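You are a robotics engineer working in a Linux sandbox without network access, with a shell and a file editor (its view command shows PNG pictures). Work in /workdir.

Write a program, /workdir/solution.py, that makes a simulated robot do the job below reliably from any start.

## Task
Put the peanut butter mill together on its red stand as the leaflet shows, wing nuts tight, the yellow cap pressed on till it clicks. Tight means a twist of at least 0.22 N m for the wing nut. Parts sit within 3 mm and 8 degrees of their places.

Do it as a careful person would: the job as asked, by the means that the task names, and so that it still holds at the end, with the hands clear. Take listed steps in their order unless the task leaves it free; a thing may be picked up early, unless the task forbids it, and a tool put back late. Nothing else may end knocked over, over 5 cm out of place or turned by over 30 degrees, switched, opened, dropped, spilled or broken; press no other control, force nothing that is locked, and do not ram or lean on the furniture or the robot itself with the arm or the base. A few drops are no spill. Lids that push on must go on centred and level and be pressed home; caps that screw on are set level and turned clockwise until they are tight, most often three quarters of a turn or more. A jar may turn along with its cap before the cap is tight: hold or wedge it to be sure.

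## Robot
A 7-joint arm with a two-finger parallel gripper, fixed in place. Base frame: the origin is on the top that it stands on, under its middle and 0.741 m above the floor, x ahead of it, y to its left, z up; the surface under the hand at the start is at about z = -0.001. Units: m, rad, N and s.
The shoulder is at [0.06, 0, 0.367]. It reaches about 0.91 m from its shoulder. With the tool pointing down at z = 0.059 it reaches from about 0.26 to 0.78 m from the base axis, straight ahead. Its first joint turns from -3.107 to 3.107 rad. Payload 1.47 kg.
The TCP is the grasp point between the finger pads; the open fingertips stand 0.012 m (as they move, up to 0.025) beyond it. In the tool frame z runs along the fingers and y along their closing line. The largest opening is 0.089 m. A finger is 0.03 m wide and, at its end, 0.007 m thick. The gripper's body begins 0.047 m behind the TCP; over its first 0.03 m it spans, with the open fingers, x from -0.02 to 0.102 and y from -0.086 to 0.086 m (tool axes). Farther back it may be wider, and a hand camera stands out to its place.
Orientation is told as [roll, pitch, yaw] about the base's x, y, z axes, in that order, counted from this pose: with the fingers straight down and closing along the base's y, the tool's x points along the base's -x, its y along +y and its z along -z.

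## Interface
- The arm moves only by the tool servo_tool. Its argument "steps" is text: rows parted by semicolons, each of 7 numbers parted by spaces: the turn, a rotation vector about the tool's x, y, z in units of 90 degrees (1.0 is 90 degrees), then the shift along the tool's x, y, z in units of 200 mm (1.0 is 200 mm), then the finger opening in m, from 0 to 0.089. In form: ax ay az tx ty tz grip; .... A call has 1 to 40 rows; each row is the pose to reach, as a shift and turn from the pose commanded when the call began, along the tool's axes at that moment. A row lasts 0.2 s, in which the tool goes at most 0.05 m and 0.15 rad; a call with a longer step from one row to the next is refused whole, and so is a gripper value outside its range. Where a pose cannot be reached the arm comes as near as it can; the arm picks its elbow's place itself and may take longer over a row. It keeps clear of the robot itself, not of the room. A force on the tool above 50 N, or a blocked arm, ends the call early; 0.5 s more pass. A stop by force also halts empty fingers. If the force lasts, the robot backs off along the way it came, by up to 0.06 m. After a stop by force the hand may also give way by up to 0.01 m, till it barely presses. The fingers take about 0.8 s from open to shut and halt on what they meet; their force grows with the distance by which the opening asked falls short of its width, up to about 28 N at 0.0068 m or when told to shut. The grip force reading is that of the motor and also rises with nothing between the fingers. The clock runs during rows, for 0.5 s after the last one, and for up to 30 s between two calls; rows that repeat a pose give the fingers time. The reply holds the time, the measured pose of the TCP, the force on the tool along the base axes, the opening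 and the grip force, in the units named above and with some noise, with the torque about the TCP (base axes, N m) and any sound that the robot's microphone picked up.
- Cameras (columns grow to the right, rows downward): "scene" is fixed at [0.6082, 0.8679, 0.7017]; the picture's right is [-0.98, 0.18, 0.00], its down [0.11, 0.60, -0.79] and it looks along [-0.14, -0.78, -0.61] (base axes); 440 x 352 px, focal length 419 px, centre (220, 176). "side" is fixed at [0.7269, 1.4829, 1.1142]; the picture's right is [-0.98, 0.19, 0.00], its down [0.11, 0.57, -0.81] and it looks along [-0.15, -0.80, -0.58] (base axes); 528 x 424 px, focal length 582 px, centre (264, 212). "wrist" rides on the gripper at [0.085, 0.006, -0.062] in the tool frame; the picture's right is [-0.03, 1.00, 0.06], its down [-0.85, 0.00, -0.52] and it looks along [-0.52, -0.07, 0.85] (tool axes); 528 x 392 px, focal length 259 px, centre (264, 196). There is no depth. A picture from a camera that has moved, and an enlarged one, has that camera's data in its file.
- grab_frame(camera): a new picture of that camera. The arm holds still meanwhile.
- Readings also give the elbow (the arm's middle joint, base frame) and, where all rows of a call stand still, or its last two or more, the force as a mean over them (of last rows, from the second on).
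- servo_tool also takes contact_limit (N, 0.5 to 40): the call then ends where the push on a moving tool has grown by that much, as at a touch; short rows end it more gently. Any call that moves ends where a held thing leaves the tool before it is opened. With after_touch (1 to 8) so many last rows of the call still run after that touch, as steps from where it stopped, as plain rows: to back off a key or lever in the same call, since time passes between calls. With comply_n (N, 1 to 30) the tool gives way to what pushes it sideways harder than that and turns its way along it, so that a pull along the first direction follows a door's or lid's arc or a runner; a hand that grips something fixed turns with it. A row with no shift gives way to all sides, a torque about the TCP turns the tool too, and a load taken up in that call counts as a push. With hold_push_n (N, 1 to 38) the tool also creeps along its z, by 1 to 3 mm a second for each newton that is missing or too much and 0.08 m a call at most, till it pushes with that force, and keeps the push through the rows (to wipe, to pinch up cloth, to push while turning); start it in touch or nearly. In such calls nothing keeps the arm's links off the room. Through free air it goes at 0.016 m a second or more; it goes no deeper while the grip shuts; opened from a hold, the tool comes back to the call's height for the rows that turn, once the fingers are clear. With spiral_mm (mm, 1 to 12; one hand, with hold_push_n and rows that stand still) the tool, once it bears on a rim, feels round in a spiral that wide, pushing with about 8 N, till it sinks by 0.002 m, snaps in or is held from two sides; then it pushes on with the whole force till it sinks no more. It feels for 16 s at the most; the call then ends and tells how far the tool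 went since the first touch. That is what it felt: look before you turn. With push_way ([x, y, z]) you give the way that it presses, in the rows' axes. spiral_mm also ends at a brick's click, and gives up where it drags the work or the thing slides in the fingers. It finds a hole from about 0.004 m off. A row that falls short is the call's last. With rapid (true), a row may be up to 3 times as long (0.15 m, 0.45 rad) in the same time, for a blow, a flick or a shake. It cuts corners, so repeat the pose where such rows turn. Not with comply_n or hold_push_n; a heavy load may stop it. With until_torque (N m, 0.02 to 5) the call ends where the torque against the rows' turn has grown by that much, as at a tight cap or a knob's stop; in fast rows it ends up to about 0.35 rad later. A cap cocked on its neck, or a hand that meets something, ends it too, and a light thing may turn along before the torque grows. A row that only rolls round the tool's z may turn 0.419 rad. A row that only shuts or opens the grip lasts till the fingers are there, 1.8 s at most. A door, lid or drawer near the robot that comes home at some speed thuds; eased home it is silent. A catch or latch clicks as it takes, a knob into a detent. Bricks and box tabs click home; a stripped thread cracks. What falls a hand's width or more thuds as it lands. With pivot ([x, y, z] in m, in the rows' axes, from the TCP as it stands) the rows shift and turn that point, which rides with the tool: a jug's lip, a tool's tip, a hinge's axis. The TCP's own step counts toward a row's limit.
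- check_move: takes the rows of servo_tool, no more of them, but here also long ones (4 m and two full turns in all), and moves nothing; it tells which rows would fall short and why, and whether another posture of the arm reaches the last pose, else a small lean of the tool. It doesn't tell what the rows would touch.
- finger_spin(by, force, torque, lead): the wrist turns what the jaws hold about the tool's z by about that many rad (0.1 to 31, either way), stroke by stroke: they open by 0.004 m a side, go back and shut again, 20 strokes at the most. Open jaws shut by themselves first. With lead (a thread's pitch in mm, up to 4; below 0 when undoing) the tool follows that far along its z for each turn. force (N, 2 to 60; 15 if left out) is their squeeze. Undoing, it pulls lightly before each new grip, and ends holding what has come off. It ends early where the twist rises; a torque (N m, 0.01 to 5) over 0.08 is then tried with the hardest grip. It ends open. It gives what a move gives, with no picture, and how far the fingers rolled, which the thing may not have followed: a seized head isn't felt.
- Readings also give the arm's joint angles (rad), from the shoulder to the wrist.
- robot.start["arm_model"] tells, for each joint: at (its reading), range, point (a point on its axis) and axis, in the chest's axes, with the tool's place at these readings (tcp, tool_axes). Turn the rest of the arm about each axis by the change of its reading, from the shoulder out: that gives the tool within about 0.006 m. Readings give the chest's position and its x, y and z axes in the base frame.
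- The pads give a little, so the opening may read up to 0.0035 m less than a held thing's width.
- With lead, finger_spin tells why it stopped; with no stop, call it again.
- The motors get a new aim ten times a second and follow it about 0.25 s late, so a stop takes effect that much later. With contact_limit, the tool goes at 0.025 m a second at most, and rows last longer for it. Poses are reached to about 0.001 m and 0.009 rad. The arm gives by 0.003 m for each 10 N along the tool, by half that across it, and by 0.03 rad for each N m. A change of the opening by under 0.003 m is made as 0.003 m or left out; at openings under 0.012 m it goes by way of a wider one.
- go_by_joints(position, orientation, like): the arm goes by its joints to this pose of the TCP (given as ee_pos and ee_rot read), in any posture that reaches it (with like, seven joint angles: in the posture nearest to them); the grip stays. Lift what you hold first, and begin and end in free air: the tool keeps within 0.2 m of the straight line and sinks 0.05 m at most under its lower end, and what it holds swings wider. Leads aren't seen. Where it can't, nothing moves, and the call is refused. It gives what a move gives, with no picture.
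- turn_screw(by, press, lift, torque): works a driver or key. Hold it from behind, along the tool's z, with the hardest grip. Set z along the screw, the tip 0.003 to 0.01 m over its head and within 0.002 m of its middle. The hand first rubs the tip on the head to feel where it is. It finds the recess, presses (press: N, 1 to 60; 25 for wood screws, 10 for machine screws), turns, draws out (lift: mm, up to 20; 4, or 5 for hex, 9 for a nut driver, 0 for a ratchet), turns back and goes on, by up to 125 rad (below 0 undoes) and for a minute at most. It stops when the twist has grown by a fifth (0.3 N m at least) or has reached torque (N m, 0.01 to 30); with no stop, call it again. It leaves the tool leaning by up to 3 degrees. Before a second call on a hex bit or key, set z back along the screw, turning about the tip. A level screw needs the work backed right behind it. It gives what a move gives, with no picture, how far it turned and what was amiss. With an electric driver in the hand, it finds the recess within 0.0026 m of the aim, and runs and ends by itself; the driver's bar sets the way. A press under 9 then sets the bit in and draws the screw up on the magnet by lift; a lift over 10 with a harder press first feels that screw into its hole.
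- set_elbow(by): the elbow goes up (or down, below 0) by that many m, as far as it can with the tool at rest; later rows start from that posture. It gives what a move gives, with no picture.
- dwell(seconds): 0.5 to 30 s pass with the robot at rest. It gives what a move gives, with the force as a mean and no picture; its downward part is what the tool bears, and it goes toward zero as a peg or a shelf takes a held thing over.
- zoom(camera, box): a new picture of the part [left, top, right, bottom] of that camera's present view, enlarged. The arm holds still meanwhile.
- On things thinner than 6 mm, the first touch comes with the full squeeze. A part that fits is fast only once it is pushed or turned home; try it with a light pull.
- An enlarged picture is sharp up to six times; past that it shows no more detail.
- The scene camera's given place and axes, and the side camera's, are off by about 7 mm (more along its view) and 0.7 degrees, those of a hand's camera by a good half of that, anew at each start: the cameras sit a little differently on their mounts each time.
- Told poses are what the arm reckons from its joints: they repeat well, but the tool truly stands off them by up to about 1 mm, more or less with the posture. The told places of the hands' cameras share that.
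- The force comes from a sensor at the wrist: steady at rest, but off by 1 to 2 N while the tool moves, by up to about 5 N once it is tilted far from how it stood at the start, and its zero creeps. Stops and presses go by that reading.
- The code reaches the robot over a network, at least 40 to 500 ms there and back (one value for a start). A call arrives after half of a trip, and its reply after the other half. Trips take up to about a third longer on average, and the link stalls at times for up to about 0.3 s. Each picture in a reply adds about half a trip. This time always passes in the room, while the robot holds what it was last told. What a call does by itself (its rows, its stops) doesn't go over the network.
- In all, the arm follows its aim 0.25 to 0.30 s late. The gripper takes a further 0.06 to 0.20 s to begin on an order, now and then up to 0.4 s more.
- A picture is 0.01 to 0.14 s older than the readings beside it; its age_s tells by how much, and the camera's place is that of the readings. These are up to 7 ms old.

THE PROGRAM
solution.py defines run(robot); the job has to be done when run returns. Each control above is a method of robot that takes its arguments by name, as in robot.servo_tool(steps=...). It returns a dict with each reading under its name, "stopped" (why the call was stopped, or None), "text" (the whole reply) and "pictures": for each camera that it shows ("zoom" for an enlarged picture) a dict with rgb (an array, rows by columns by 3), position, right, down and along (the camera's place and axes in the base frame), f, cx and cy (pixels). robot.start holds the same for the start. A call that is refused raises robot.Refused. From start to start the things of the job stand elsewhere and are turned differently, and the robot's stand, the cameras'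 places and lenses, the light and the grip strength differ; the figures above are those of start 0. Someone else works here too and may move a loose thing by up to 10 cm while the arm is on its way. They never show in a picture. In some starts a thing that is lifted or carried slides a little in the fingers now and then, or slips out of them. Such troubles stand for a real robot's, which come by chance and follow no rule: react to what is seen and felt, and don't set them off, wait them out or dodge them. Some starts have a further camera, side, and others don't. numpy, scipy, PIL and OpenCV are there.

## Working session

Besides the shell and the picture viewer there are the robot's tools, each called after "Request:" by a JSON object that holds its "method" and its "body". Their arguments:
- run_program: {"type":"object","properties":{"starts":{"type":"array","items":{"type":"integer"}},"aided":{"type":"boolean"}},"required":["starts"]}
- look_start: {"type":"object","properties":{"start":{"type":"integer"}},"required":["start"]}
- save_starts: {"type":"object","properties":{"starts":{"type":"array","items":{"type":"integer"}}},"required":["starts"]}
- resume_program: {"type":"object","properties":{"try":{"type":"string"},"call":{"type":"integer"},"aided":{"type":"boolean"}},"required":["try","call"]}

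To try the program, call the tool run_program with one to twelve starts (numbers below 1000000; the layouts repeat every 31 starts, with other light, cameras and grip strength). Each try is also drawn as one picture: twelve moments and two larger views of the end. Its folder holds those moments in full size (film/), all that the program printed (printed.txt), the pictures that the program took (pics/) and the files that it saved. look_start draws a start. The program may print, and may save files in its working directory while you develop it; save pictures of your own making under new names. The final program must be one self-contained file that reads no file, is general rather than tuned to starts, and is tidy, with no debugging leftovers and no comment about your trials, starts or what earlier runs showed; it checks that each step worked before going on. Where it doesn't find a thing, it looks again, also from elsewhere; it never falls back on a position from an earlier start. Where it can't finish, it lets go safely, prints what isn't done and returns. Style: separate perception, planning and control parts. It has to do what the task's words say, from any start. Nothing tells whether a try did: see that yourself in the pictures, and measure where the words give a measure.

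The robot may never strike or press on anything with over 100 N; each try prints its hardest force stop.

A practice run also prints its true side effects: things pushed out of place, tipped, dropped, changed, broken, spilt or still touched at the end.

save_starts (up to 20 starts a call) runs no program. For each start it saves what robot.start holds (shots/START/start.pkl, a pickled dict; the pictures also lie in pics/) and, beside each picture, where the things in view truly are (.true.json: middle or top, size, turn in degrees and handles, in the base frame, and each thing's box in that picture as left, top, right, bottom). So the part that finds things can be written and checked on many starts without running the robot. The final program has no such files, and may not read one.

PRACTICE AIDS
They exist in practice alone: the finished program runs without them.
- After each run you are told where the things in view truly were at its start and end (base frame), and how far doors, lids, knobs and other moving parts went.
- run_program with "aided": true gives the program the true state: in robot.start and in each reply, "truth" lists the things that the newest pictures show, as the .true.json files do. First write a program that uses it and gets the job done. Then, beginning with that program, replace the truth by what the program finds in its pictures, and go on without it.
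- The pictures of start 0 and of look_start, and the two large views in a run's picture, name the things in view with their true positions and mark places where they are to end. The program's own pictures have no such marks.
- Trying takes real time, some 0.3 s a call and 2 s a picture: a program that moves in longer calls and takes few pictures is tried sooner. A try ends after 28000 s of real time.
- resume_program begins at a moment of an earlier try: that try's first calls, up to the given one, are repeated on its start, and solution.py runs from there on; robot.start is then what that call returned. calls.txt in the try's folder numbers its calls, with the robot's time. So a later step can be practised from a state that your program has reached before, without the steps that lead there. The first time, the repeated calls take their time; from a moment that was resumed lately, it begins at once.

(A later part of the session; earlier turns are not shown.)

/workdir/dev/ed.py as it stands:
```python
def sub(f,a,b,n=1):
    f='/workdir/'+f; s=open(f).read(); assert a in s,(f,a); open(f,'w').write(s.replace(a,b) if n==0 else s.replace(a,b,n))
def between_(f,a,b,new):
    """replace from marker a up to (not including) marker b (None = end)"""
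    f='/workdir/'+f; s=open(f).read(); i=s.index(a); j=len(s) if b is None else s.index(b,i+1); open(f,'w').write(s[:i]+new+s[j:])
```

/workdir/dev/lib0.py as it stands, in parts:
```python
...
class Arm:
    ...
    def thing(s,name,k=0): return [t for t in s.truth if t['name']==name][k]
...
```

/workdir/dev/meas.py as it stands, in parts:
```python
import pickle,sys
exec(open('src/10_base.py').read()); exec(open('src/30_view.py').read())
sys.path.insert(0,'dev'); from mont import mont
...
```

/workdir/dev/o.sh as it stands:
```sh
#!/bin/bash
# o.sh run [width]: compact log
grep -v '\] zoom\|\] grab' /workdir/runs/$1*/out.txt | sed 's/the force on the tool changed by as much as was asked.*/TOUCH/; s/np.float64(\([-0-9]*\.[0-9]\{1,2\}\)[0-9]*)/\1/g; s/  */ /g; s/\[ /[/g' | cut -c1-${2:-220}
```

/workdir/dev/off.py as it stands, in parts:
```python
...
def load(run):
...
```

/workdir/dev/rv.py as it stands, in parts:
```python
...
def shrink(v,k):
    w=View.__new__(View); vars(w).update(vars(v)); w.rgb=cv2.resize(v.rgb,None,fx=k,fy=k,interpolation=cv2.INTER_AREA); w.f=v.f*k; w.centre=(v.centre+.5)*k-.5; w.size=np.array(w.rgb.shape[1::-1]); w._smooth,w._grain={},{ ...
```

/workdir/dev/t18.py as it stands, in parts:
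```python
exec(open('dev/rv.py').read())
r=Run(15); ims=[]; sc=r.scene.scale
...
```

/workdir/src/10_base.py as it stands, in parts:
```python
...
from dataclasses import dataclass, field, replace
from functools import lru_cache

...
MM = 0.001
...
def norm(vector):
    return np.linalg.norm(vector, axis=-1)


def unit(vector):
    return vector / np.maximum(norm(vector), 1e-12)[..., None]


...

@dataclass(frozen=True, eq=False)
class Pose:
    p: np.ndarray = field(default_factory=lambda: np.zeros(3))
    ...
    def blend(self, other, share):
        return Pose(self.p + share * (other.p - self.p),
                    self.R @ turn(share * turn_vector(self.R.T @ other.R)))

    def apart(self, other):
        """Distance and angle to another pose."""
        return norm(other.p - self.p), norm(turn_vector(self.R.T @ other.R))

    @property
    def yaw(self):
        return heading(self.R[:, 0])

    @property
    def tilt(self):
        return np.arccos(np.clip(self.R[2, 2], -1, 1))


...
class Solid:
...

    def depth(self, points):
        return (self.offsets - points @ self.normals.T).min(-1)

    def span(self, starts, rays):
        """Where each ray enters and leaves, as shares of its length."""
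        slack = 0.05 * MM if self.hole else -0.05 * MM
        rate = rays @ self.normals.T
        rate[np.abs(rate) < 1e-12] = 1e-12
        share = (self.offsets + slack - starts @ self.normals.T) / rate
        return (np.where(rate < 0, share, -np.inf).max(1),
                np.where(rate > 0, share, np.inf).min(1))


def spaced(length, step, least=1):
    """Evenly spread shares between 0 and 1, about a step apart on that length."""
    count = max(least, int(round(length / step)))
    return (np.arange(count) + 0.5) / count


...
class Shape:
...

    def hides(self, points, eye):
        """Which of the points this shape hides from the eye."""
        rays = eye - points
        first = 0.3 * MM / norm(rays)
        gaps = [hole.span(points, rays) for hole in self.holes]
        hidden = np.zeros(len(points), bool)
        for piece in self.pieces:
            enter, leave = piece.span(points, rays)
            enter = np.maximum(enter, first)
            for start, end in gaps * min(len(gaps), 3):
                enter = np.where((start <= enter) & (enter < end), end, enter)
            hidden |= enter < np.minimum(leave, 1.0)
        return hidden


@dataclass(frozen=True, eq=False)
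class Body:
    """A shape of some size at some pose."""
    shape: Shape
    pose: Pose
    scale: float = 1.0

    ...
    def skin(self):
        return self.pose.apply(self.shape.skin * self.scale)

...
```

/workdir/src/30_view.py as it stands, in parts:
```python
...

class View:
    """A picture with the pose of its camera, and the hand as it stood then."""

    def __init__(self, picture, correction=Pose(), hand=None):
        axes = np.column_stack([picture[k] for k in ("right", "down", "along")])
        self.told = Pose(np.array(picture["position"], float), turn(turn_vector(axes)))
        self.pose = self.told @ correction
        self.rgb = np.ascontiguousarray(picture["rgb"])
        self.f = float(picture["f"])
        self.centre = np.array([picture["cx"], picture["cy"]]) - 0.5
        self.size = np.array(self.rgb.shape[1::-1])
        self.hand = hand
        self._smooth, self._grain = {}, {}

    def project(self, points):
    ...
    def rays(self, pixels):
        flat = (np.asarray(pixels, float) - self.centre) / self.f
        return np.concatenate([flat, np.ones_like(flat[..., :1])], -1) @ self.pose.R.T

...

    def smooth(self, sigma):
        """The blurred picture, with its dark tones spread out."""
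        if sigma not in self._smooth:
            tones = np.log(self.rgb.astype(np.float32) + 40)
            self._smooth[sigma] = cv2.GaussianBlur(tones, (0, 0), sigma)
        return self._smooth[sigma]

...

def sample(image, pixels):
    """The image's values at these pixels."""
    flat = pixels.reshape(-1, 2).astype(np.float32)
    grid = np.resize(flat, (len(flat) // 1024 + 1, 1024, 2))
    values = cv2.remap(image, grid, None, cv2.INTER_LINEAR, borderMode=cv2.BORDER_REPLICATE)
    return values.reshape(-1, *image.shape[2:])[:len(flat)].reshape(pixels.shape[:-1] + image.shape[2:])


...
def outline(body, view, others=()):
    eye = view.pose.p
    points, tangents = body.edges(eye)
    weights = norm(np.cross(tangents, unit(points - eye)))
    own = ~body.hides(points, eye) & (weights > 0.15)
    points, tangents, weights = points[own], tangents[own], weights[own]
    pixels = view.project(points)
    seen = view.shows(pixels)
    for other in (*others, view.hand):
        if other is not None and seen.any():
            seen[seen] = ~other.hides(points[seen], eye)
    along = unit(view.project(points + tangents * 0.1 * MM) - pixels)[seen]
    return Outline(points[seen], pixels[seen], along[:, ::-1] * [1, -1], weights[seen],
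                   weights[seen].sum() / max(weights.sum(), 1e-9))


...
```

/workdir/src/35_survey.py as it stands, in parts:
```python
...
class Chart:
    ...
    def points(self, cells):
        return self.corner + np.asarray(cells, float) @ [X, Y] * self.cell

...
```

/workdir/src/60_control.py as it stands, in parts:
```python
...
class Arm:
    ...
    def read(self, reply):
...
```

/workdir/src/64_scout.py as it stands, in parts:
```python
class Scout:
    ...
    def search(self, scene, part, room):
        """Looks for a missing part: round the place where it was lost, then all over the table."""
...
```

```bash
cd /workdir && for d in runs/018*; do echo "## $d"; cat $d/printed.txt | head -20; ls -la --time-style=full-iso $d/out.txt $d/solution.py | cut -c24-; grep ===== $d/out.txt | tail -1; tail -3 $d/out.txt | cut -c1-200; done; free -g; nproc
```

```text
## runs/018_start38
t   1865 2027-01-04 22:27:33.491969067 +0000 runs/018_start38/out.txt
t 101446 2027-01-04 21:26:11.374497070 +0000 runs/018_start38/solution.py
===== 0 brass bush call 41
  [41] servo t51  [ 373.  -224.8  195.2] F [-0.1 -0.1 -0.5] M [ 0.02 -0.01  0.  ] w 30.4 0.1 
scale 0.9685568924618694 stand [ 373.  -225.1   -5.3] 178.08165225528802
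===== 0 brass bush call 41
## runs/018_start44
t   2173 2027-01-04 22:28:22.567966864 +0000 runs/018_start44/out.txt
t 101446 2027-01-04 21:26:13.355354894 +0000 runs/018_start44/solution.py
===== 0 brass bush call 55
  [55] servo t39  [532.6 272.4 196.8] F [0.  0.1 0.2] M [-0.01  0.    0.01] w 29.6 0.0 
scale 0.9535756598143815 stand [532.5 272.1  -0.6] 2.0039714114185934
===== 0 brass bush call 55
## runs/018_start48
t   2079 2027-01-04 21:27:34.896130676 +0000 runs/018_start48/out.txt
t 101446 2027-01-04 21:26:33.812045044 +0000 runs/018_start48/solution.py
  [53] servo t54  [456.6 135.5  96.6] F [-0.1  0.1  0.1] M [-0.02 -0.02  0.01] w 29.9 0.0 
  [54] servo t56 {'contact_limit': 2.5} [456.6 136.   81.7] F [0.2 0.1 0.6] M [-0.03 -0.02  0.01] w 29.9 0.0 stopped in row 6: the force on the tool changed by as much as was asked; the commanded pose
  [55] servo t58  [456.3 135.4 192.1] F [0.  0.1 0.2] M [-0.01 -0.02  0.01] w 29.9 0.1 
## runs/018_start50
t   2182 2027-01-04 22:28:11.823967346 +0000 runs/018_start50/out.txt
t 101446 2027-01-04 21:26:32.062652575 +0000 runs/018_start50/solution.py
===== 0 brass bush call 55
  [55] servo t51  [530.3 -52.  196.1] F [ 0.   0.2 -0.3] M [-0.03  0.01 -0.01] w 29.6 0.1 
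scale 0.9429972871166714 stand [531.2 -51.8  -1.2] 0.6292834114033997
===== 0 brass bush call 55
## runs/018_start56
t   2106 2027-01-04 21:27:11.679000839 +0000 runs/018_start56/out.txt
t 101446 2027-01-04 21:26:14.141625916 +0000 runs/018_start56/solution.py
  [53] servo t52  [ 494.4 -198.1   94.6] F [0.  0.2 0.1] M [-0.04 -0.01  0.01] w 29.9 0.0 
  [54] servo t54 {'contact_limit': 2.5} [ 494.8 -198.4   83. ] F [-0.4  0.2  0.7] M [ 0.   -0.01  0.  ] w 29.9 0.1 stopped in row 5: the force on the tool changed by as much as was asked; the commande
  [55] servo t55  [ 493.6 -198.3  189.1] F [ 0.1 -0.1 -0.6] M [0.02 0.02 0.  ] w 29.9 0.2 
## runs/018_start61
t   2171 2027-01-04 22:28:39.663966096 +0000 runs/018_start61/out.txt
t 101446 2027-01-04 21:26:14.531180274 +0000 runs/018_start61/solution.py
===== 0 brass bush call 55
  [55] servo t49  [415.5  22.6 194.3] F [ 0.1 -0.3  0.1] M [0.04 0.01 0.  ] w 30.0 0.0 
scale 0.9912823128092797 stand [415.5  22.1  -7.6] -140.04473688767638
===== 0 brass bush call 55
               total        used        free      shared  buff/cache   available
Mem:               3           0           3           0           0           3
Swap:              0           0           0
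2
```

```bash
cd /workdir && python3 - <<'E'
exec(open('/workdir/dev/ed.py').read())
F='src/30_view.py'
sub(F,"        self._smooth, self._grain = {}, {}\n","")
between_(F,'    def smooth(self, sigma):','def sample(','''    @lru_cache(maxsize=16)
    def smooth(self, sigma):
        """The blurred picture, with its dark tones spread out."""
        return cv2.GaussianBlur(cv2.LUT(self.rgb, TONES), (0, 0), sigma)

    @lru_cache(maxsize=28)
    def grain(self, sigma):
        """Per pixel the doubled angle of its edge, as a vector up to 1 long for a clear edge."""
        gx, gy = (cv2.Sobel(self.smooth(sigma), cv2.CV_32F, *d, scale=0.125) for d in ((1, 0), (0, 1)))
        xx, yy, xy = (cv2.transform(product, np.ones((1, 3))) for product in (gx * gx, gy * gy, gx * gy))
        floor = 5 * float(np.median((xx + yy)[::3, ::3])) + 1e-6
        return cv2.merge([part / (xx + yy + floor) for part in (xx - yy, 2 * xy)]), floor


''')
sub(F,'class View:','TONES = np.log(np.arange(256, dtype=np.float32) + 40)\n\n\nclass View:')
sub(F,'''        if other is not None and seen.any():
''','''        if other is not None and seen.any() and other.may_hide(body, eye):
''')
F='src/10_base.py'
sub(F,'    return np.linalg.norm(vector, axis=-1)','    return np.sqrt(np.einsum("...i,...i", vector, vector))')
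sub(F,'from functools import lru_cache','from functools import cached_property, lru_cache')
sub(F,'''    def depth(self, points):
        return (self.offsets - points @ self.normals.T).min(-1)
''','''    def __post_init__(self):
        self.middle = (self.skin.min(0) + self.skin.max(0)) / 2
        self.radius = norm(self.skin - self.middle).max() + 1 * MM

    def depth(self, points):
        return (self.offsets[:, None] - self.normals @ points.T).min(0)
''')
between_(F,'        rate = rays @ self.normals.T','def spaced(','''        rate = self.normals @ rays.T + 1e-14
        share = ((self.offsets + slack)[:, None] - self.normals @ starts.T) / rate
        entering = rate < 0
        return np.where(entering, share, -np.inf).max(0), np.where(entering, np.inf, share).min(0)


def passing(thing, directions, eye):
    """Which of the lines of sight pass through the ball round a solid or a body."""
    away = thing.middle - eye
    return away @ away - (directions @ away) ** 2 < thing.radius ** 2


''')
between_(F,'        rays = eye - points\n','@dataclass(frozen=True, eq=False)\nclass Body','''        rays = eye - points
        first, directions = 0.3 * MM / norm(rays), unit(rays)
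        hidden = np.zeros(len(points), bool)
        for piece in self.pieces:
            near = np.flatnonzero(passing(piece, directions, eye) & ~hidden)
            if not len(near):
                continue
            enter, leave = piece.span(points[near], rays[near])
            enter, leave = np.maximum(enter, first[near]), np.minimum(leave, 1.0)
            near, enter, leave = (values[enter < leave] for values in (near, enter, leave))
            gaps = [hole.span(points[near], rays[near]) for hole in self.holes
                    if len(near) and norm(hole.middle - piece.middle) < hole.radius + piece.radius]
            for start, end in gaps * min(len(gaps), 3):
                enter = np.where((start <= enter) & (enter < end), end, enter)
            hidden[near] = enter < leave
        return hidden


''')
sub(F,'''    @property
    def middle(self):
        return self.pose.apply''','''    @cached_property
    def middle(self):
        return self.pose.apply''')
sub(F,'''    def hides(self, points, eye):
        near = norm(np.cross(self.middle - eye, unit(points - eye))) < self.radius
''','''    def may_hide(self, other, eye):
        sight, away = other.middle - eye, self.middle - eye
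        return norm(away - np.clip(away @ sight / (sight @ sight), 0, 1) * sight) < self.radius + other.radius

    def hides(self, points, eye):
        near = passing(self, unit(points - eye), eye)
''')
sub('dev/rv.py',' w._smooth,w._grain={},{};','')
E
V=1 OMP_NUM_THREADS=1 python3 dev/t19.py runs/018_start44 | cut -c1-150;  python3 dev/t19.py runs/018_start44
```

```text
base MB 127
real 63.50591468811035 cpu 64.645813385 MB 330 []
         17430696 function calls (17426175 primitive calls) in 63.489 seconds

   Ordered by: cumulative time
   List reduced from 538 to 22 due to restriction <22>

   ncalls  tottime  percall  cumtime  percall filename:lineno(function)
        1    0.001    0.001   63.505   63.505 /workdir/src/64_scout.py:60(survey)
        1    0.006    0.006   52.002   52.002 /workdir/src/35_survey.py:225(identify)
      111    0.008    0.000   49.942    0.450 /workdir/src/35_survey.py:177(best_fit)
      110    0.024    0.000   49.829    0.453 /workdir/src/35_survey.py:216(match)
    11739    1.607    0.000   32.326    0.003 /workdir/src/30_view.py:88(outline)
      115    0.747    0.006   30.029    0.261 /workdir/src/30_view.py:189(scan)
      203    0.628    0.003   22.224    0.109 /workdir/src/30_view.py:155(refine)
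    47609    1.107    0.000   18.630    0.000 /workdir/src/10_base.py:321(hides)
    35562    3.617    0.000   15.294    0.000 /workdir/src/10_base.py:262(hides)
     5738    8.998    0.002    8.998    0.002 {matchTemplate}
    11739    0.192    0.000    7.143    0.001 /workdir/src/10_base.py:313(edges)
    11739    1.286    0.000    6.721    0.001 /workdir/src/10_base.py:244(edges)
        2    0.000    0.000    6.708    3.354 /workdir/src/64_scout.py:35(fit_stand)
     5180    1.561    0.000    6.182    0.001 /workdir/src/30_view.py:134(edge_offsets)
    99099    4.270    0.000    5.375    0.000 /workdir/src/10_base.py:134(span)
83224/78844    0.048    0.000    4.876    0.000 {built-in method builtins.max}
      305    0.001    0.000    4.657    0.015 /workdir/src/35_survey.py:182(<genexpr>)
      194    0.008    0.000    4.656    0.024 /workdir/src/35_survey.py:169(likeness)
   450626    1.872    0.000    4.440    0.000 /workdir/src/10_base.py:35(norm)
        2    0.001    0.001    3.797    1.898 /workdir/src/35_survey.py:71(calibrate)
     5184    0.154    0.000    3.287    0.001 {built-in method builtins.sum}
   127143    1.134    0.000    3.200    0.000 /workdir/src/10_base.py:317(may_hide)


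base MB 127
real 56.759159326553345 cpu 59.642505016 MB 327 []
```

Request:
{"method": "run_program", "body": {"starts": [44,48,56,61], "aided": true}}

```text
start 44: the program ran to its end; ended at 955 s after 597 calls; force stops 0; side effects: none; picture: runs/019_start44/film.png
truly, at the start (base frame, m): brass bush middle [0.44, 0.456, 0.014], turned 126.0 degrees; white thrust ring middle [0.504, 0.39, 0.003], turned -4.0 degrees; mill spindle middle [0.313, 0.255, 0.08], turned 118.0 degrees; toothed grinding plate middle [0.429, 0.146, 0.009], turned -142.0 degrees; feed worm middle [0.412, 0.253, 0.03], turned 18.0 degrees; red upper plate middle [0.74, 0.311, 0.011], turned 2.0 degrees; black spacer middle [0.679, 0.051, 0.008], turned 90.0 degrees; blue spring middle [0.699, 0.168, 0.007], turned -81.0 degrees; black spacer middle [0.569, 0.19, 0.008], turned 59.0 degrees; blue spring middle [0.495, 0.14, 0.007], turned 149.0 degrees; steel hopper middle [0.295, 0.384, 0.027], turned -172.0 degrees; mill crank middle [0.615, 0.382, 0.028], turned -70.0 degrees; wing nut middle [0.413, 0.024, 0.007], turned -157.0 degrees; wing nut middle [0.494, 0.451, 0.007], turned 178.0 degrees; yellow end cap middle [0.185, 0.196, 0.007], turned -134.0 degrees
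truly, at the end (base frame, m): brass bush middle [0.532, 0.273, 0.056], turned 123.0 degrees; white thrust ring middle [0.531, 0.273, 0.075], turned -19.0 degrees; mill spindle middle [0.532, 0.273, 0.12], turned 121.0 degrees; toothed grinding plate middle [0.532, 0.273, 0.093], turned -177.0 degrees; feed worm middle [0.533, 0.273, 0.135], turned 2.0 degrees; red upper plate middle [0.532, 0.273, 0.105], turned 2.0 degrees; black spacer middle [0.601, 0.276, 0.085], turned 93.0 degrees; blue spring middle [0.6, 0.275, 0.109], turned -67.0 degrees; black spacer middle [0.463, 0.271, 0.085], turned -66.0 degrees; blue spring middle [0.463, 0.27, 0.109], turned 165.0 degrees; steel hopper middle [0.532, 0.273, 0.135], turned 162.0 degrees; mill crank middle [0.584, 0.274, 0.192], turned 1.0 degrees; wing nut middle [0.463, 0.27, 0.128], turned 59.0 degrees; wing nut middle [0.601, 0.275, 0.128], turned -149.0 degrees; yellow end cap middle [0.185, 0.196, 0.007], turned -134.0 degrees; spindle block middle [0.313, 0.255, 0.019], turned -22.0 degrees
[145] Setback: the feed worm is not between the fingers.
[147] Setback: the feed worm is not where it was.
[504] Setback: the crank is not seen in its seat.
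[511] Setback: the crank slipped out of the fingers.
[534] Setback: the crank is not where it was.
[595] Setback: there is no way to take the crank.
[595] Setback: there is no way to take the crank.
[595] Setback: there is no way to take the crank.
[595] Not done: crank, yellow cap
[595] calls 595 real 1162 cpu 170 sim 954.5

start 48: the program ran to its end; ended at 422 s after 243 calls; force stops 0; side effects: none; picture: runs/019_start48/film.png
truly, at the start (base frame, m): brass bush middle [0.448, 0.415, 0.008], turned 122.0 degrees; white thrust ring middle [0.571, 0.072, -0.003], turned -151.0 degrees; mill spindle middle [0.518, 0.271, 0.075], turned 13.0 degrees; toothed grinding plate middle [0.626, 0.142, 0.004], turned 135.0 degrees; feed worm middle [0.643, 0.393, 0.025], turned -27.0 degrees; red upper plate middle [0.371, 0.255, 0.006], turned -140.0 degrees; black spacer middle [0.379, 0.401, 0.002], turned 65.0 degrees; blue spring middle [0.431, -0.18, 0.001], turned 106.0 degrees; black spacer middle [0.434, -0.04, 0.002], turned -22.0 degrees; blue spring middle [0.276, 0.061, 0.001], turned -126.0 degrees; steel hopper middle [0.719, 0.187, 0.022], turned 112.0 degrees; mill crank middle [0.339, -0.054, 0.022], turned 152.0 degrees; wing nut middle [0.616, 0.526, 0.002], turned 63.0 degrees; wing nut middle [0.601, 0.353, 0.002], turned -171.0 degrees; yellow end cap middle [0.312, 0.083, 0.001], turned -165.0 degrees; spindle block middle [0.518, 0.271, 0.013], turned -139.0 degrees
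truly, at the end (base frame, m): brass bush middle [0.456, 0.136, 0.05], turned 99.0 degrees; white thrust ring middle [0.456, 0.136, 0.069], turned -142.0 degrees; mill spindle middle [0.456, 0.136, 0.115], turned -7.0 degrees; toothed grinding plate middle [0.456, 0.136, 0.088], turned 173.0 degrees; feed worm middle [0.456, 0.136, 0.129], turned -67.0 degrees; red upper plate middle [0.457, 0.136, 0.1], turned 52.0 degrees; black spacer middle [0.499, 0.19, 0.079], turned 73.0 degrees; blue spring middle [0.414, 0.082, 0.104], turned 144.0 degrees; black spacer middle [0.414, 0.082, 0.079], turned -150.0 degrees; blue spring middle [0.499, 0.19, 0.104], turned -135.0 degrees; steel hopper middle [0.719, 0.187, 0.022], turned 112.0 degrees; mill crank middle [0.339, -0.054, 0.022], turned 152.0 degrees; wing nut middle [0.616, 0.526, 0.002], turned 63.0 degrees; wing nut middle [0.601, 0.353, 0.002], turned -171.0 degrees; yellow end cap middle [0.312, 0.083, 0.001], turned -165.0 degrees; spindle block middle [0.518, 0.271, 0.013], turned -139.0 degrees
[243] Setback: there is no way to take the wing nut.
[243] Setback: there is no way to take the wing nut.
[243] Setback: there is no way to take the wing nut.
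[243] Setback: there is no way to take the wing nut.
[243] Setback: there is no way to take the wing nut.
[243] Setback: there is no way to take the wing nut.
[243] Not done: wing nut, wing nut, hopper, crank, yellow cap
[243] calls 243 real 478 cpu 65 sim 422.0

start 56: the program ran to its end; ended at 619 s after 349 calls; force stops 0; side effects: none; picture: runs/019_start56/film.png
truly, at the start (base frame, m): brass bush middle [0.12, -0.219, 0.011], turned 4.0 degrees; white thrust ring middle [0.186, -0.478, 0.0], turned -164.0 degrees; mill spindle middle [0.233, -0.292, 0.075], turned -99.0 degrees; toothed grinding plate middle [0.339, -0.487, 0.006], turned 62.0 degrees; feed worm middle [0.343, -0.275, 0.027], turned 28.0 degrees; red upper plate middle [0.651, -0.058, 0.008], turned -83.0 degrees; black spacer middle [0.308, -0.156, 0.005], turned -157.0 degrees; blue spring middle [0.546, -0.341, 0.004], turned 171.0 degrees; black spacer middle [0.309, -0.376, 0.005], turned -112.0 degrees; blue spring middle [0.667, -0.315, 0.004], turned -99.0 degrees; steel hopper middle [0.345, -0.089, 0.024], turned -69.0 degrees; mill crank middle [0.512, -0.057, 0.024], turned 79.0 degrees; wing nut middle [0.794, -0.111, 0.004], turned 139.0 degrees; wing nut middle [0.386, -0.375, 0.004], turned 138.0 degrees; yellow end cap middle [0.717, -0.228, 0.004], turned -24.0 degrees; leaflet middle [0.449, 0.151, 0.138], turned 6.0 degrees
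truly, at the end (base frame, m): brass bush middle [0.493, -0.198, 0.052], turned 55.0 degrees; white thrust ring middle [0.493, -0.198, 0.07], turned -116.0 degrees; mill spindle middle [0.493, -0.198, 0.114], turned -57.0 degrees; toothed grinding plate middle [0.493, -0.197, 0.088], turned 3.0 degrees; feed worm middle [0.492, -0.197, 0.128], turned 63.0 degrees; red upper plate middle [0.493, -0.198, 0.1], turned -177.0 degrees; black spacer middle [0.426, -0.202, 0.079], turned 147.0 degrees; blue spring middle [0.426, -0.201, 0.103], turned 175.0 degrees; black spacer middle [0.559, -0.194, 0.079], turned -64.0 degrees; blue spring middle [0.56, -0.194, 0.103], turned -94.0 degrees; steel hopper middle [0.345, -0.089, 0.024], turned -69.0 degrees; mill crank middle [0.512, -0.057, 0.024], turned 79.0 degrees; wing nut middle [0.39, -0.394, 0.004], turned -44.0 degrees; wing nut middle [0.426, -0.201, 0.121], turned -163.0 degrees; yellow end cap middle [0.717, -0.228, 0.004], turned -24.0 degrees; spindle block middle [0.234, -0.292, 0.015], turned 15.0 degrees
[349] Setback: there is no way to take the wing nut.
[349] Setback: there is no way to take the wing nut.
[349] Setback: there is no way to take the wing nut.
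[349] Setback: there is no way to take the wing nut.
[349] Setback: there is no way to take the wing nut.
[349] Setback: there is no way to take the wing nut.
[349] Not done: wing nut, hopper, crank, yellow cap
[349] calls 349 real 710 cpu 62 sim 618.5

start 61: the program ran to its end; ended at 983 s after 588 calls; force stops 0; side effects: the hand isn't clear of pm spring; picture: runs/019_start61/film.png
truly, at the start (base frame, m): brass bush middle [0.258, 0.1, 0.007], turned -150.0 degrees; white thrust ring middle [0.574, 0.354, -0.004], turned -145.0 degrees; mill spindle middle [0.588, 0.232, 0.076], turned -106.0 degrees; toothed grinding plate middle [0.555, 0.081, 0.002], turned -34.0 degrees; feed worm middle [0.458, 0.294, 0.024], turned 44.0 degrees; red upper plate middle [0.23, -0.067, 0.004], turned -162.0 degrees; black spacer middle [0.28, 0.139, 0.001], turned -105.0 degrees; blue spring middle [0.311, -0.227, 0.0], turned 133.0 degrees; black spacer middle [0.175, -0.196, 0.001], turned 88.0 degrees; blue spring middle [0.468, -0.089, 0.0], turned -178.0 degrees; steel hopper middle [0.685, 0.114, 0.021], turned 53.0 degrees; mill crank middle [0.274, -0.257, 0.022], turned -41.0 degrees; wing nut middle [0.486, 0.14, 0.0], turned 31.0 degrees; wing nut middle [0.328, 0.175, 0.0], turned 140.0 degrees; yellow end cap middle [0.414, -0.141, 0.0], turned -165.0 degrees; leaflet middle [0.583, -0.31, 0.12], turned -135.0 degrees
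truly, at the end (base frame, m): brass bush middle [0.416, 0.022, 0.051], turned 82.0 degrees; white thrust ring middle [0.416, 0.022, 0.07], turned -159.0 degrees; mill spindle middle [0.416, 0.022, 0.118], turned -140.0 degrees; toothed grinding plate middle [0.416, 0.021, 0.09], turned -20.0 degrees; feed worm middle [0.416, 0.022, 0.133], turned 40.0 degrees; red upper plate middle [0.417, 0.023, 0.102], turned -153.0 degrees; black spacer middle [0.471, 0.068, 0.081], turned -96.0 degrees; blue spring middle [0.47, 0.068, 0.106], turned 166.0 degrees; black spacer middle [0.361, -0.024, 0.081], turned 10.0 degrees; blue spring middle [0.361, -0.024, 0.106], turned -162.0 degrees; steel hopper middle [0.685, 0.114, 0.021], turned 53.0 degrees; mill crank middle [0.263, -0.26, 0.022], turned -52.0 degrees; wing nut middle [0.486, 0.14, 0.0], turned 31.0 degrees; wing nut middle [0.47, 0.068, 0.125], turned -113.0 degrees; spindle block middle [0.589, 0.231, 0.012], turned -140.0 degrees; leaflet middle [0.583, -0.31, 0.12], turned -135.0 degrees
[63] Setback: the brass bush slipped out of the fingers.
[184] Setback: the feed worm slipped out of the fingers.
[206] Setback: the feed worm is not where it was.
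[365] Setback: the upper plate does not go down to its seat.
[416] Setback: the upper plate does not go down to its seat.
[419] Setback: the upper plate slipped out of the fingers.
[581] ^^^^^^^^^^^^^^^^
  File "solution.py", line 1466, in follow
    self.read(self.robot.servo_tool(steps=self.rows(poses, openings), **options))
              ~~~~~~~~~~~~~~~~~~~~~^^^^^^^^^^^^^^^^^^^^^^^^^^^^^^^^^^^^^^^^^^^^^
  File "solution.py", line 2009, in call
    try: r = getattr(s.robot, name)(**kw)
             ~~~~~~~~~~~~~~~~~~~~~~^^^^^^
           ~~~~~~~~~~~~^^
Refused: row 2 steps farther than a row can; nothing moved

[581] calls 581 real 1148 cpu 146 sim 982.6
```

```bash
cd /workdir && sort -k2 -n /tmp/mem.log | head -1; dev/o.sh 019_start44 150 | grep -v '^ \[' | grep -v '^take\|^refit True' | tail -62
```

```text
22:36:25 2731 2.23
seated True [-0.9 0.3 0. ] [0. 0. 0.] [0.89 0.76] d[-1.4 1.2 0.9] yaw 92.0 tilt 0
===== 7 upper plate call 224
inhand True [-0.2 -0.2 0. ] [0. -0. -0.1] [0.72 0.75] d[0. 1.1 -0.1] yaw 2.0 tilt 0
host [-0.1 0.2 0. ] [0.83 0.53]
gap 35.1 [0.7 0.6] d[-0. 0.1 -0.8] yaw 2.0 tilt 0
gap 34.8 [-0.3 0.5] d[0.1 0.2 -0.5] yaw 2.0 tilt 1
gap 0.9 [0.4 0.4] d[0.2 0.3 -0.6] yaw 2.0 tilt 0
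seated True [1.4 0.5 0. ] [0. 0. 0.4] [0.77 0.91] d[-0.4 0.8 0.2] yaw 2.0 tilt 0
===== 8 blue spring call 246
inhand True [0.1 -0.3 0. ] [0. 0. 0.] [0.72 1. ] d[0.1 0.2 0.9] yaw 166.0 tilt 0
host [0. -0. 0.] [0.81 0.1 ]
gap 0.8 [0.6 0.4] d[-0.9 -0.1 1.2] yaw 166.0 tilt 0
seated True [0.7 0.7 0. ] [0. 0. 0.] [0.81 0.83] d[-0.4 0.3 2. ] yaw 166.0 tilt 0
===== 9 blue spring call 263
inhand True [-0.2 -0.7 0. ] [-0. 0. -0.] [0.68 1. ] d[-0.6 0.5 0.8] yaw -64.0 tilt 0
host [0.4 -0.2 0. ] [0.81 0.18]
gap 0.5 [0.2 -0.3] d[-1.2 0.7 1.5] yaw -64.0 tilt 0
seated True [-0.2 -0.6 0. ] [0. 0. 0.] [0.81 0.82] d[-1.4 0.2 2. ] yaw -64.0 tilt 0
===== 10 wing nut call 281
 REFUSED go_by_joints it found no way there; nothing moved
inhand True [0.6 -0. 0. ] [-0. 0. 0.5] [0.83 1. ] d[-0.5 -0.3 -0. ] yaw 33.0 tilt 0
host [0.4 -0.1 0. ] [0.71 0.14]
gap 2.9 [0.3 0.1] d[-0.5 -0.1 0.4] yaw 33.0 tilt 0
gap 3.9 [0.2 -0.2] d[-0.4 0.2 -0.6] yaw 32.0 tilt 0
gap 3.5 [0.5 0.3] d[-0.7 -0.3 -0.2] yaw 33.0 tilt 0
gap 0.2 [0.3 -0.7] d[-0.5 -0.3 0.1] yaw 33.0 tilt 0
seated True [-0.2 0.2 0. ] [0. 0. 0.6] [0.86 0.86] d[-0.4 0.3 0.2] yaw 33.0 tilt 0
seated True [0.5 -0.3 0. ] [0. 0. 0.] [0.89 0.96] d[-0.3 0.1 0.2] yaw 33.0 tilt 0
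===== 11 wing nut call 379
inhand True [0.2 0.5 0. ] [0. -0. -0.3] [0.78 1. ] d[-1. 1.8 -0.5] yaw -178.0 tilt 1
host [0.3 -0.2 0. ] [0.8 0.06]
gap -0.4 [0.2 -0.2] d[-0.5 0.7 0.6] yaw -178.0 tilt 0
seated True [0.2 -0.4 0. ] [0. 0. -0.5] [0.81 0.78] d[-0.4 0.2 0.2] yaw -178.0 tilt 0
seated True [-0.2 0.1 0. ] [0. 0. 0.2] [0.88 0.97] d[-0.6 0.6 0.2] yaw -178.0 tilt 0
===== 12 hopper call 469
inhand True [-0.2 -0.5 0. ] [-0. 0. 0.3] [0.86 0.87] d[-0.7 1.1 -0.6] yaw 162.0 tilt 0
host [0.4 0.5 0. ] [0.59 0.07]
gap 0.5 [0.1 0.7] d[-0.2 0.8 0.7] yaw 162.0 tilt 1
seated True [0.3 -0. 0. ] [0. 0. 0.] [0.89 0.95] d[-0.4 0.8 0.4] yaw 162.0 tilt 0
===== 13 crank call 487
inhand True [0.1 0. 0. ] [0. 0. 0.2] [0.76 0.75] d[-0.9 0.3 0.1] yaw 3.0 tilt 0
host [1. 0. 0.] [0.73 0.13]
gap -0.5 [-0. -0.3] d[-0.2 1. -0.6] yaw 3.0 tilt 1
seated False [2.7 0.3 0. ] [0. 0. -0.5] [0.75 0.93] d[2.6 0.9 -3.1] yaw 3.0 tilt 4
PRINT Setback: the crank is not seen in its seat.
===== 13 crank call 504
PRINT Setback: the crank slipped out of the fingers.
===== 13 crank call 511
SEARCH
found [512. 359. 10.9] 89.97218672086969 d[72. -85. 181.1] yaw 1.0 tilt 4
refit False [0. 0. 0.] [0. 0. 0.] [0.17 1. ] d[72. -85. 181.1] yaw 1.0 tilt 4
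PRINT Setback: the crank is not where it was.
===== 13 crank call 534
SEARCH
found [-169.9 209.2 10.9] 89.95218058521793 d[753.9 64.8 181.1] yaw 1.0 tilt 4
PRINT Setback: there is no way to take the crank.
===== 13 crank call 595
PRINT Setback: there is no way to take the crank.
===== 13 crank call 595
PRINT Setback: there is no way to take the crank.
PRINT Not done: crank, yellow cap
PRINT calls 595 real 1162 cpu 170 sim 954.5
```

```bash
cd /workdir && dev/o.sh 019_start44 190 | grep -B3 -A14 'until_torque.*stopped' | head -60
```

```text
 [359] servo t565 [463.9 269.3 155.1] F [-0.2 0.2 -0.3] M [-0.03 -0.02 0.01] w 14.1 0.1 
 [360] servo t569 {'contact_limit': 6} [463.8 270. 154.9] F [-0.2 -0.1 0. ] M [0.02 -0.03 0.01] w 14.1 0.1 
 [361] servo t570 [463.5 269.8 154.7] F [-1. -0.6 0.1] M [-0.01 0. 0.01] w 3.4 25.8 
 [362] servo t572 {'until_torque': 0.1} [463.8 269.9 154.6] F [-0.8 0.1 0.1] M [-0.1 -0.03 0.03] w 4.2 25.8 stopped in row 8: the torque grew by the amount asked; the commanded pose is now t
 [363] servo t574 [463.8 269.9 154.6] F [-0.6 -0.4 0.2] M [-0.03 -0.01 0.07] w 4.2 25.4 
 [364] servo t575 [463.8 269.9 154.6] F [0.4 0.2 0. ] M [0.03 -0.01 0.1 ] w 4.2 25.8 
 [365] servo t576 [463.8 269.9 154.6] F [-0.4 -0.2 0.7] M [-0.09 -0.01 0.12] w 4.2 26.4 
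 [366] servo t577 [463.8 269.9 154.6] F [0. -0.3 0.5] M [-0.01 -0.04 0.18] w 4.2 26.1 
 [367] servo t579 [463.8 269.9 154.6] F [0.3 -0.2 -0.2] M [0.08 -0.04 0.15] w 4.2 25.3 
 [368] servo t580 [463.8 269.9 154.6] F [0. 0.3 0.2] M [0.05 -0.1 0.17] w 4.2 25.7 
 [369] servo t581 [463.9 269.9 154.6] F [0.3 0.4 0. ] M [0.13 -0.08 0.19] w 4.2 25.5 
 [370] servo t582 [463.9 269.9 154.6] F [-0.1 0.1 0. ] M [-0.02 -0.03 0.26] w 4.2 26.0 
 [371] servo t584 [463.9 269.8 154.6] F [-0.9 -0.1 0.9] M [-0.11 -0.03 0.23] w 4.2 25.6 
 [372] servo t585 [463.9 269.8 154.6] F [-0.1 0. 0.1] M [-0.01 -0.08 0.22] w 4.2 25.9 
 [373] servo t586 [463.9 269.9 154.6] F [-0.3 -0.8 -0.1] M [0.21 -0.14 0.21] w 4.2 25.5 
 [374] servo t587 [463.9 269.8 154.6] F [-0.3 -0.4 1.1] M [-0.25 0.06 0.26] w 4.2 25.6 
 [375] servo t588 [463.9 269.9 154.6] F [0.7 0.2 -0.2] M [0.17 -0.16 0.32] w 4.2 26.2 
 [376] servo t590 [463.9 269.9 154.6] F [0.1 -0.4 -0.1] M [0.23 -0.13 0.31] w 4.2 26.0 
--
 [452] servo t769 [600.9 274.6 155.4] F [-0.3 0. 0.1] M [0. -0.04 0.01] w 14.1 0.1 
 [453] servo t773 {'contact_limit': 6} [601.5 274. 154.7] F [-0.2 0.1 0.1] M [0.01 -0.04 0.01] w 14.1 0.1 
 [454] servo t774 [601.5 274. 154.8] F [0. 0.2 0. ] M [0. -0.02 0.03] w 3.4 25.4 
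 [455] servo t777 {'until_torque': 0.1} [601. 274.2 154.7] F [0. -0.1 0. ] M [0. -0.08 -0.08] w 4.2 26.6 stopped in row 13: the torque grew by the amount asked; the commanded pose is now the
 [456] servo t779 [601. 274.2 154.7] F [-0.4 -0.5 0. ] M [0. -0.05 0.13] w 4.2 25.6 
 [457] servo t780 [601. 274.2 154.7] F [0. 0. 0.] M [0.02 -0.02 0.15] w 4.2 25.5 
 [458] servo t781 [601. 274.2 154.7] F [-0.2 0.2 0.3] M [-0.02 -0.03 0.16] w 4.2 25.8 
 [459] servo t782 [601.1 274.2 154.9] F [-0.1 0.1 0.2] M [0. -0.04 0.2 ] w 4.2 26.3 
 [460] servo t784 [601.1 274.2 154.9] F [-0.1 0. 0.2] M [0.01 -0.05 0.2 ] w 4.2 25.5 
 [461] servo t785 [601.1 274.2 154.9] F [-0.1 -0.2 0.3] M [0.04 -0.05 0.23] w 4.2 25.8 
 [462] servo t786 [601.1 274.3 154.8] F [-0.6 -0.3 1. ] M [-0.03 0.02 0.24] w 4.2 25.4 
 [463] servo t787 [601.1 274.3 154.8] F [-0.4 -0.2 0.1] M [0.04 -0.1 0.24] w 4.2 25.6 
 [464] servo t788 [601.1 274.3 154.8] F [-0.5 -0.2 0.3] M [0. 0. 0.26] w 4.2 25.9 
 [465] servo t790 [601.1 274.3 154.8] F [-0.5 -0.1 0.2] M [-0.03 -0.05 0.29] w 4.2 25.9 
 [466] servo t791 [601.1 274.3 154.8] F [0.1 0. 0.3] M [-0.01 -0.04 0.3 ] w 4.2 25.1 
 [467] servo t792 [601. 274.3 154.8] F [-0.3 -0.3 0.3] M [0.01 -0.02 0.36] w 4.2 25.8 
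 [468] servo t793 [601. 274.3 154.8] F [-0.1 0. -0.3] M [0.01 -0.01 0.02] w 14.1 0.2 
 [469] servo t795 [600.7 274.2 244.8] F [-0.5 0.1 -0.1] M [0. -0.08 0.01] w 14.1 0.0 
```

```bash
cd /workdir && cat > dev/nutlog.py <<'E'
import pickle,sys,glob,re,numpy as np
for d in sorted(sum((glob.glob('/workdir/runs/'+a+'*') for a in sys.argv[1:]),[])):
    n=int(re.search(r'\[(\d+)\]',open(d+'/out.txt').read()).group(1))-2; f=open(d+'/rec.pkl','rb'); on=False; out=[]
    while True:
        try: name,kw,r=pickle.load(f)
        except EOFError: break
        n+=1
        if not isinstance(r,dict) or 'ee_pos' not in r: continue
        if 'until_torque' in kw: on=True
        if r['grip_width']>.008: on=False
        if on:
            t=min([t for t in r.get('truth') or () if t['name']=='wing nut'] or [dict(yaw=0,centre=np.zeros(3))],key=lambda t:np.linalg.norm(t['centre']-np.array(r['ee_pos'])))
            out.append(('\n%d '%n if 'until_torque' in kw and r['stopped'] else '')+'%d/%d:%.2f%s'%(np.degrees(r['ee_rot'][2])%180,t['yaw']%180,r['moment'][2],'*'*bool(r['stopped'])+' CRACK'*('crack' in r['text'])))
    print(d[14:],' '.join(out))
E
python3 dev/nutlog.py 019; dev/o.sh 019_start44 200 | sed -n '/13 crank call 487/,/SEARCH/p' | tail -22
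```

```text
019_start44 123/124:0.05 123/124:0.04 123/124:0.02 123/124:0.04 123/124:0.03 123/124:-0.02 123/124:-0.02 123/124:0.01 123/124:-0.01 123/124:0.02 123/124:0.00 123/124:0.01 
362 83/84:0.03* 82/83:0.07 80/81:0.10 78/79:0.12 77/77:0.18 75/76:0.15 73/74:0.17 72/72:0.19 70/71:0.26 68/69:0.23 67/67:0.22 65/66:0.21 63/64:0.26 61/62:0.32 60/61:0.31 58/59:0.36 116/117:0.05 116/117:0.02 116/117:0.04 116/117:0.00 116/117:0.01 116/117:0.00 116/117:0.01 116/117:0.01 116/117:0.02 116/117:0.00 116/117:0.00 116/117:0.01 
455 49/50:-0.08* 48/49:0.13 47/47:0.15 45/46:0.16 43/44:0.20 41/42:0.20 40/41:0.23 38/39:0.24 36/37:0.24 35/36:0.26 33/34:0.29 32/33:0.30 30/31:0.36
019_start48 
019_start56 61/61:0.03 60/61:0.04 61/61:0.03 60/61:0.04 60/61:0.03 61/61:0.02 61/61:0.03 60/61:0.03 60/61:0.03 60/61:0.02 
317 36/36:-0.10* 35/35:0.12 33/34:0.15 31/32:0.20 30/31:0.20 28/29:0.19 26/27:0.23 25/25:0.20 23/24:0.27 21/22:0.28 20/21:0.24 18/19:0.30 16/17:0.33
019_start61 99/99:0.04 99/100:0.02 99/99:0.02 99/99:0.04 99/99:0.04 99/99:0.05 99/99:0.05 99/99:0.05 99/99:0.04 99/99:0.05 99/100:0.01 
560 100/101:0.00* 99/100:0.09 98/98:0.09 96/97:0.09 94/95:0.09 92/93:0.09 91/91:0.09 89/90:0.09 87/88:0.11 86/86:0.12 84/85:0.11 82/83:0.14 81/81:0.14 79/79:0.14 77/78:0.14 75/76:0.14 74/74:0.13 72/73:0.13 70/71:0.14 68/69:0.12 67/67:0.10
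 [497] servo t837 [568.4 274.7 240.2] F [-0.3 -0.3 -1.1] M [0.06 -0.02 0.02] w 13.3 19.6 
inhand True [0.1 0. 0. ] [0. 0. 0.2] [0.76 0.75] d[-0.9 0.3 0.1] yaw 3.0 tilt 0
host [1. 0. 0.] [0.73 0.13]
 [500] servo t839 [569.9 274.1 228.5] F [-0.2 0.1 -0.8] M [-0.01 -0.02 0.02] w 13.3 19.4 
 [501] servo t842 {'contact_limit': 5} [569.7 274.1 192.9] F [-0.2 0. -0.9] M [0.01 0. 0.01] w 13.3 19.2 stopped in row 11: TOUCH
gap -0.5 [-0. -0.3] d[-0.2 1. -0.6] yaw 3.0 tilt 1
 [502] servo t844 [569.8 274.2 192.9] F [-0.5 0. -0.1] M [0.02 -0.08 0. ] w 20.9 0.0 
 [503] servo t845 [569.5 274.1 300.8] F [-0.3 -0.1 0. ] M [0.02 -0.04 0.01] w 20.9 0.1 
seated False [2.7 0.3 0. ] [0. 0. -0.5] [0.75 0.93] d[2.6 0.9 -3.1] yaw 3.0 tilt 4
PRINT Setback: the crank is not seen in its seat.
===== 13 crank call 504
 [505] servo t847 [569.6 274. 300.4] F [0. -0.2 0.1] M [0.03 0. 0.01] w 30.0 0.1 
 [506] go_by t848 [571.9 273.9 263.8] F [-0.4 0.3 -0.1] M [-0.02 -0.05 0.01] w 30.0 0.1 
refit True [-0.9 -0.1 0. ] [0. 0. 0.1] [0.73 0.89] d[0.7 1. -3.1] yaw 3.0 tilt 4
take [l0.00 y154 c0.2 > l0.00 y154 c0.2 =1.3] w13.9
 [508] servo t849 [570.6 274.5 218.5] F [-0.1 0.2 0.3] M [-0.02 -0.02 0.01] w 30.0 0.0 
 [509] servo t851 {'contact_limit': 5} [570.2 274.8 193.2] F [-0.2 0.1 -0.1] M [0. -0.04 0.02] w 30.0 0.0 
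 [510] servo t853 [570.4 274.5 194.5] F [-0.1 -0.8 2.5] M [-0.14 0.02 0.05] w 13.7 19.3 
 [511] servo t854 [570.6 274.3 221. ] F [-0.2 0.2 -0.1] M [-0.02 -0.03 0.01] w 5.7 0.1 stopped in row 3: the held thing left the tool; the commanded pose is now the measured one
PRINT Setback: the crank slipped out of the fingers.
===== 13 crank call 511
SEARCH
```

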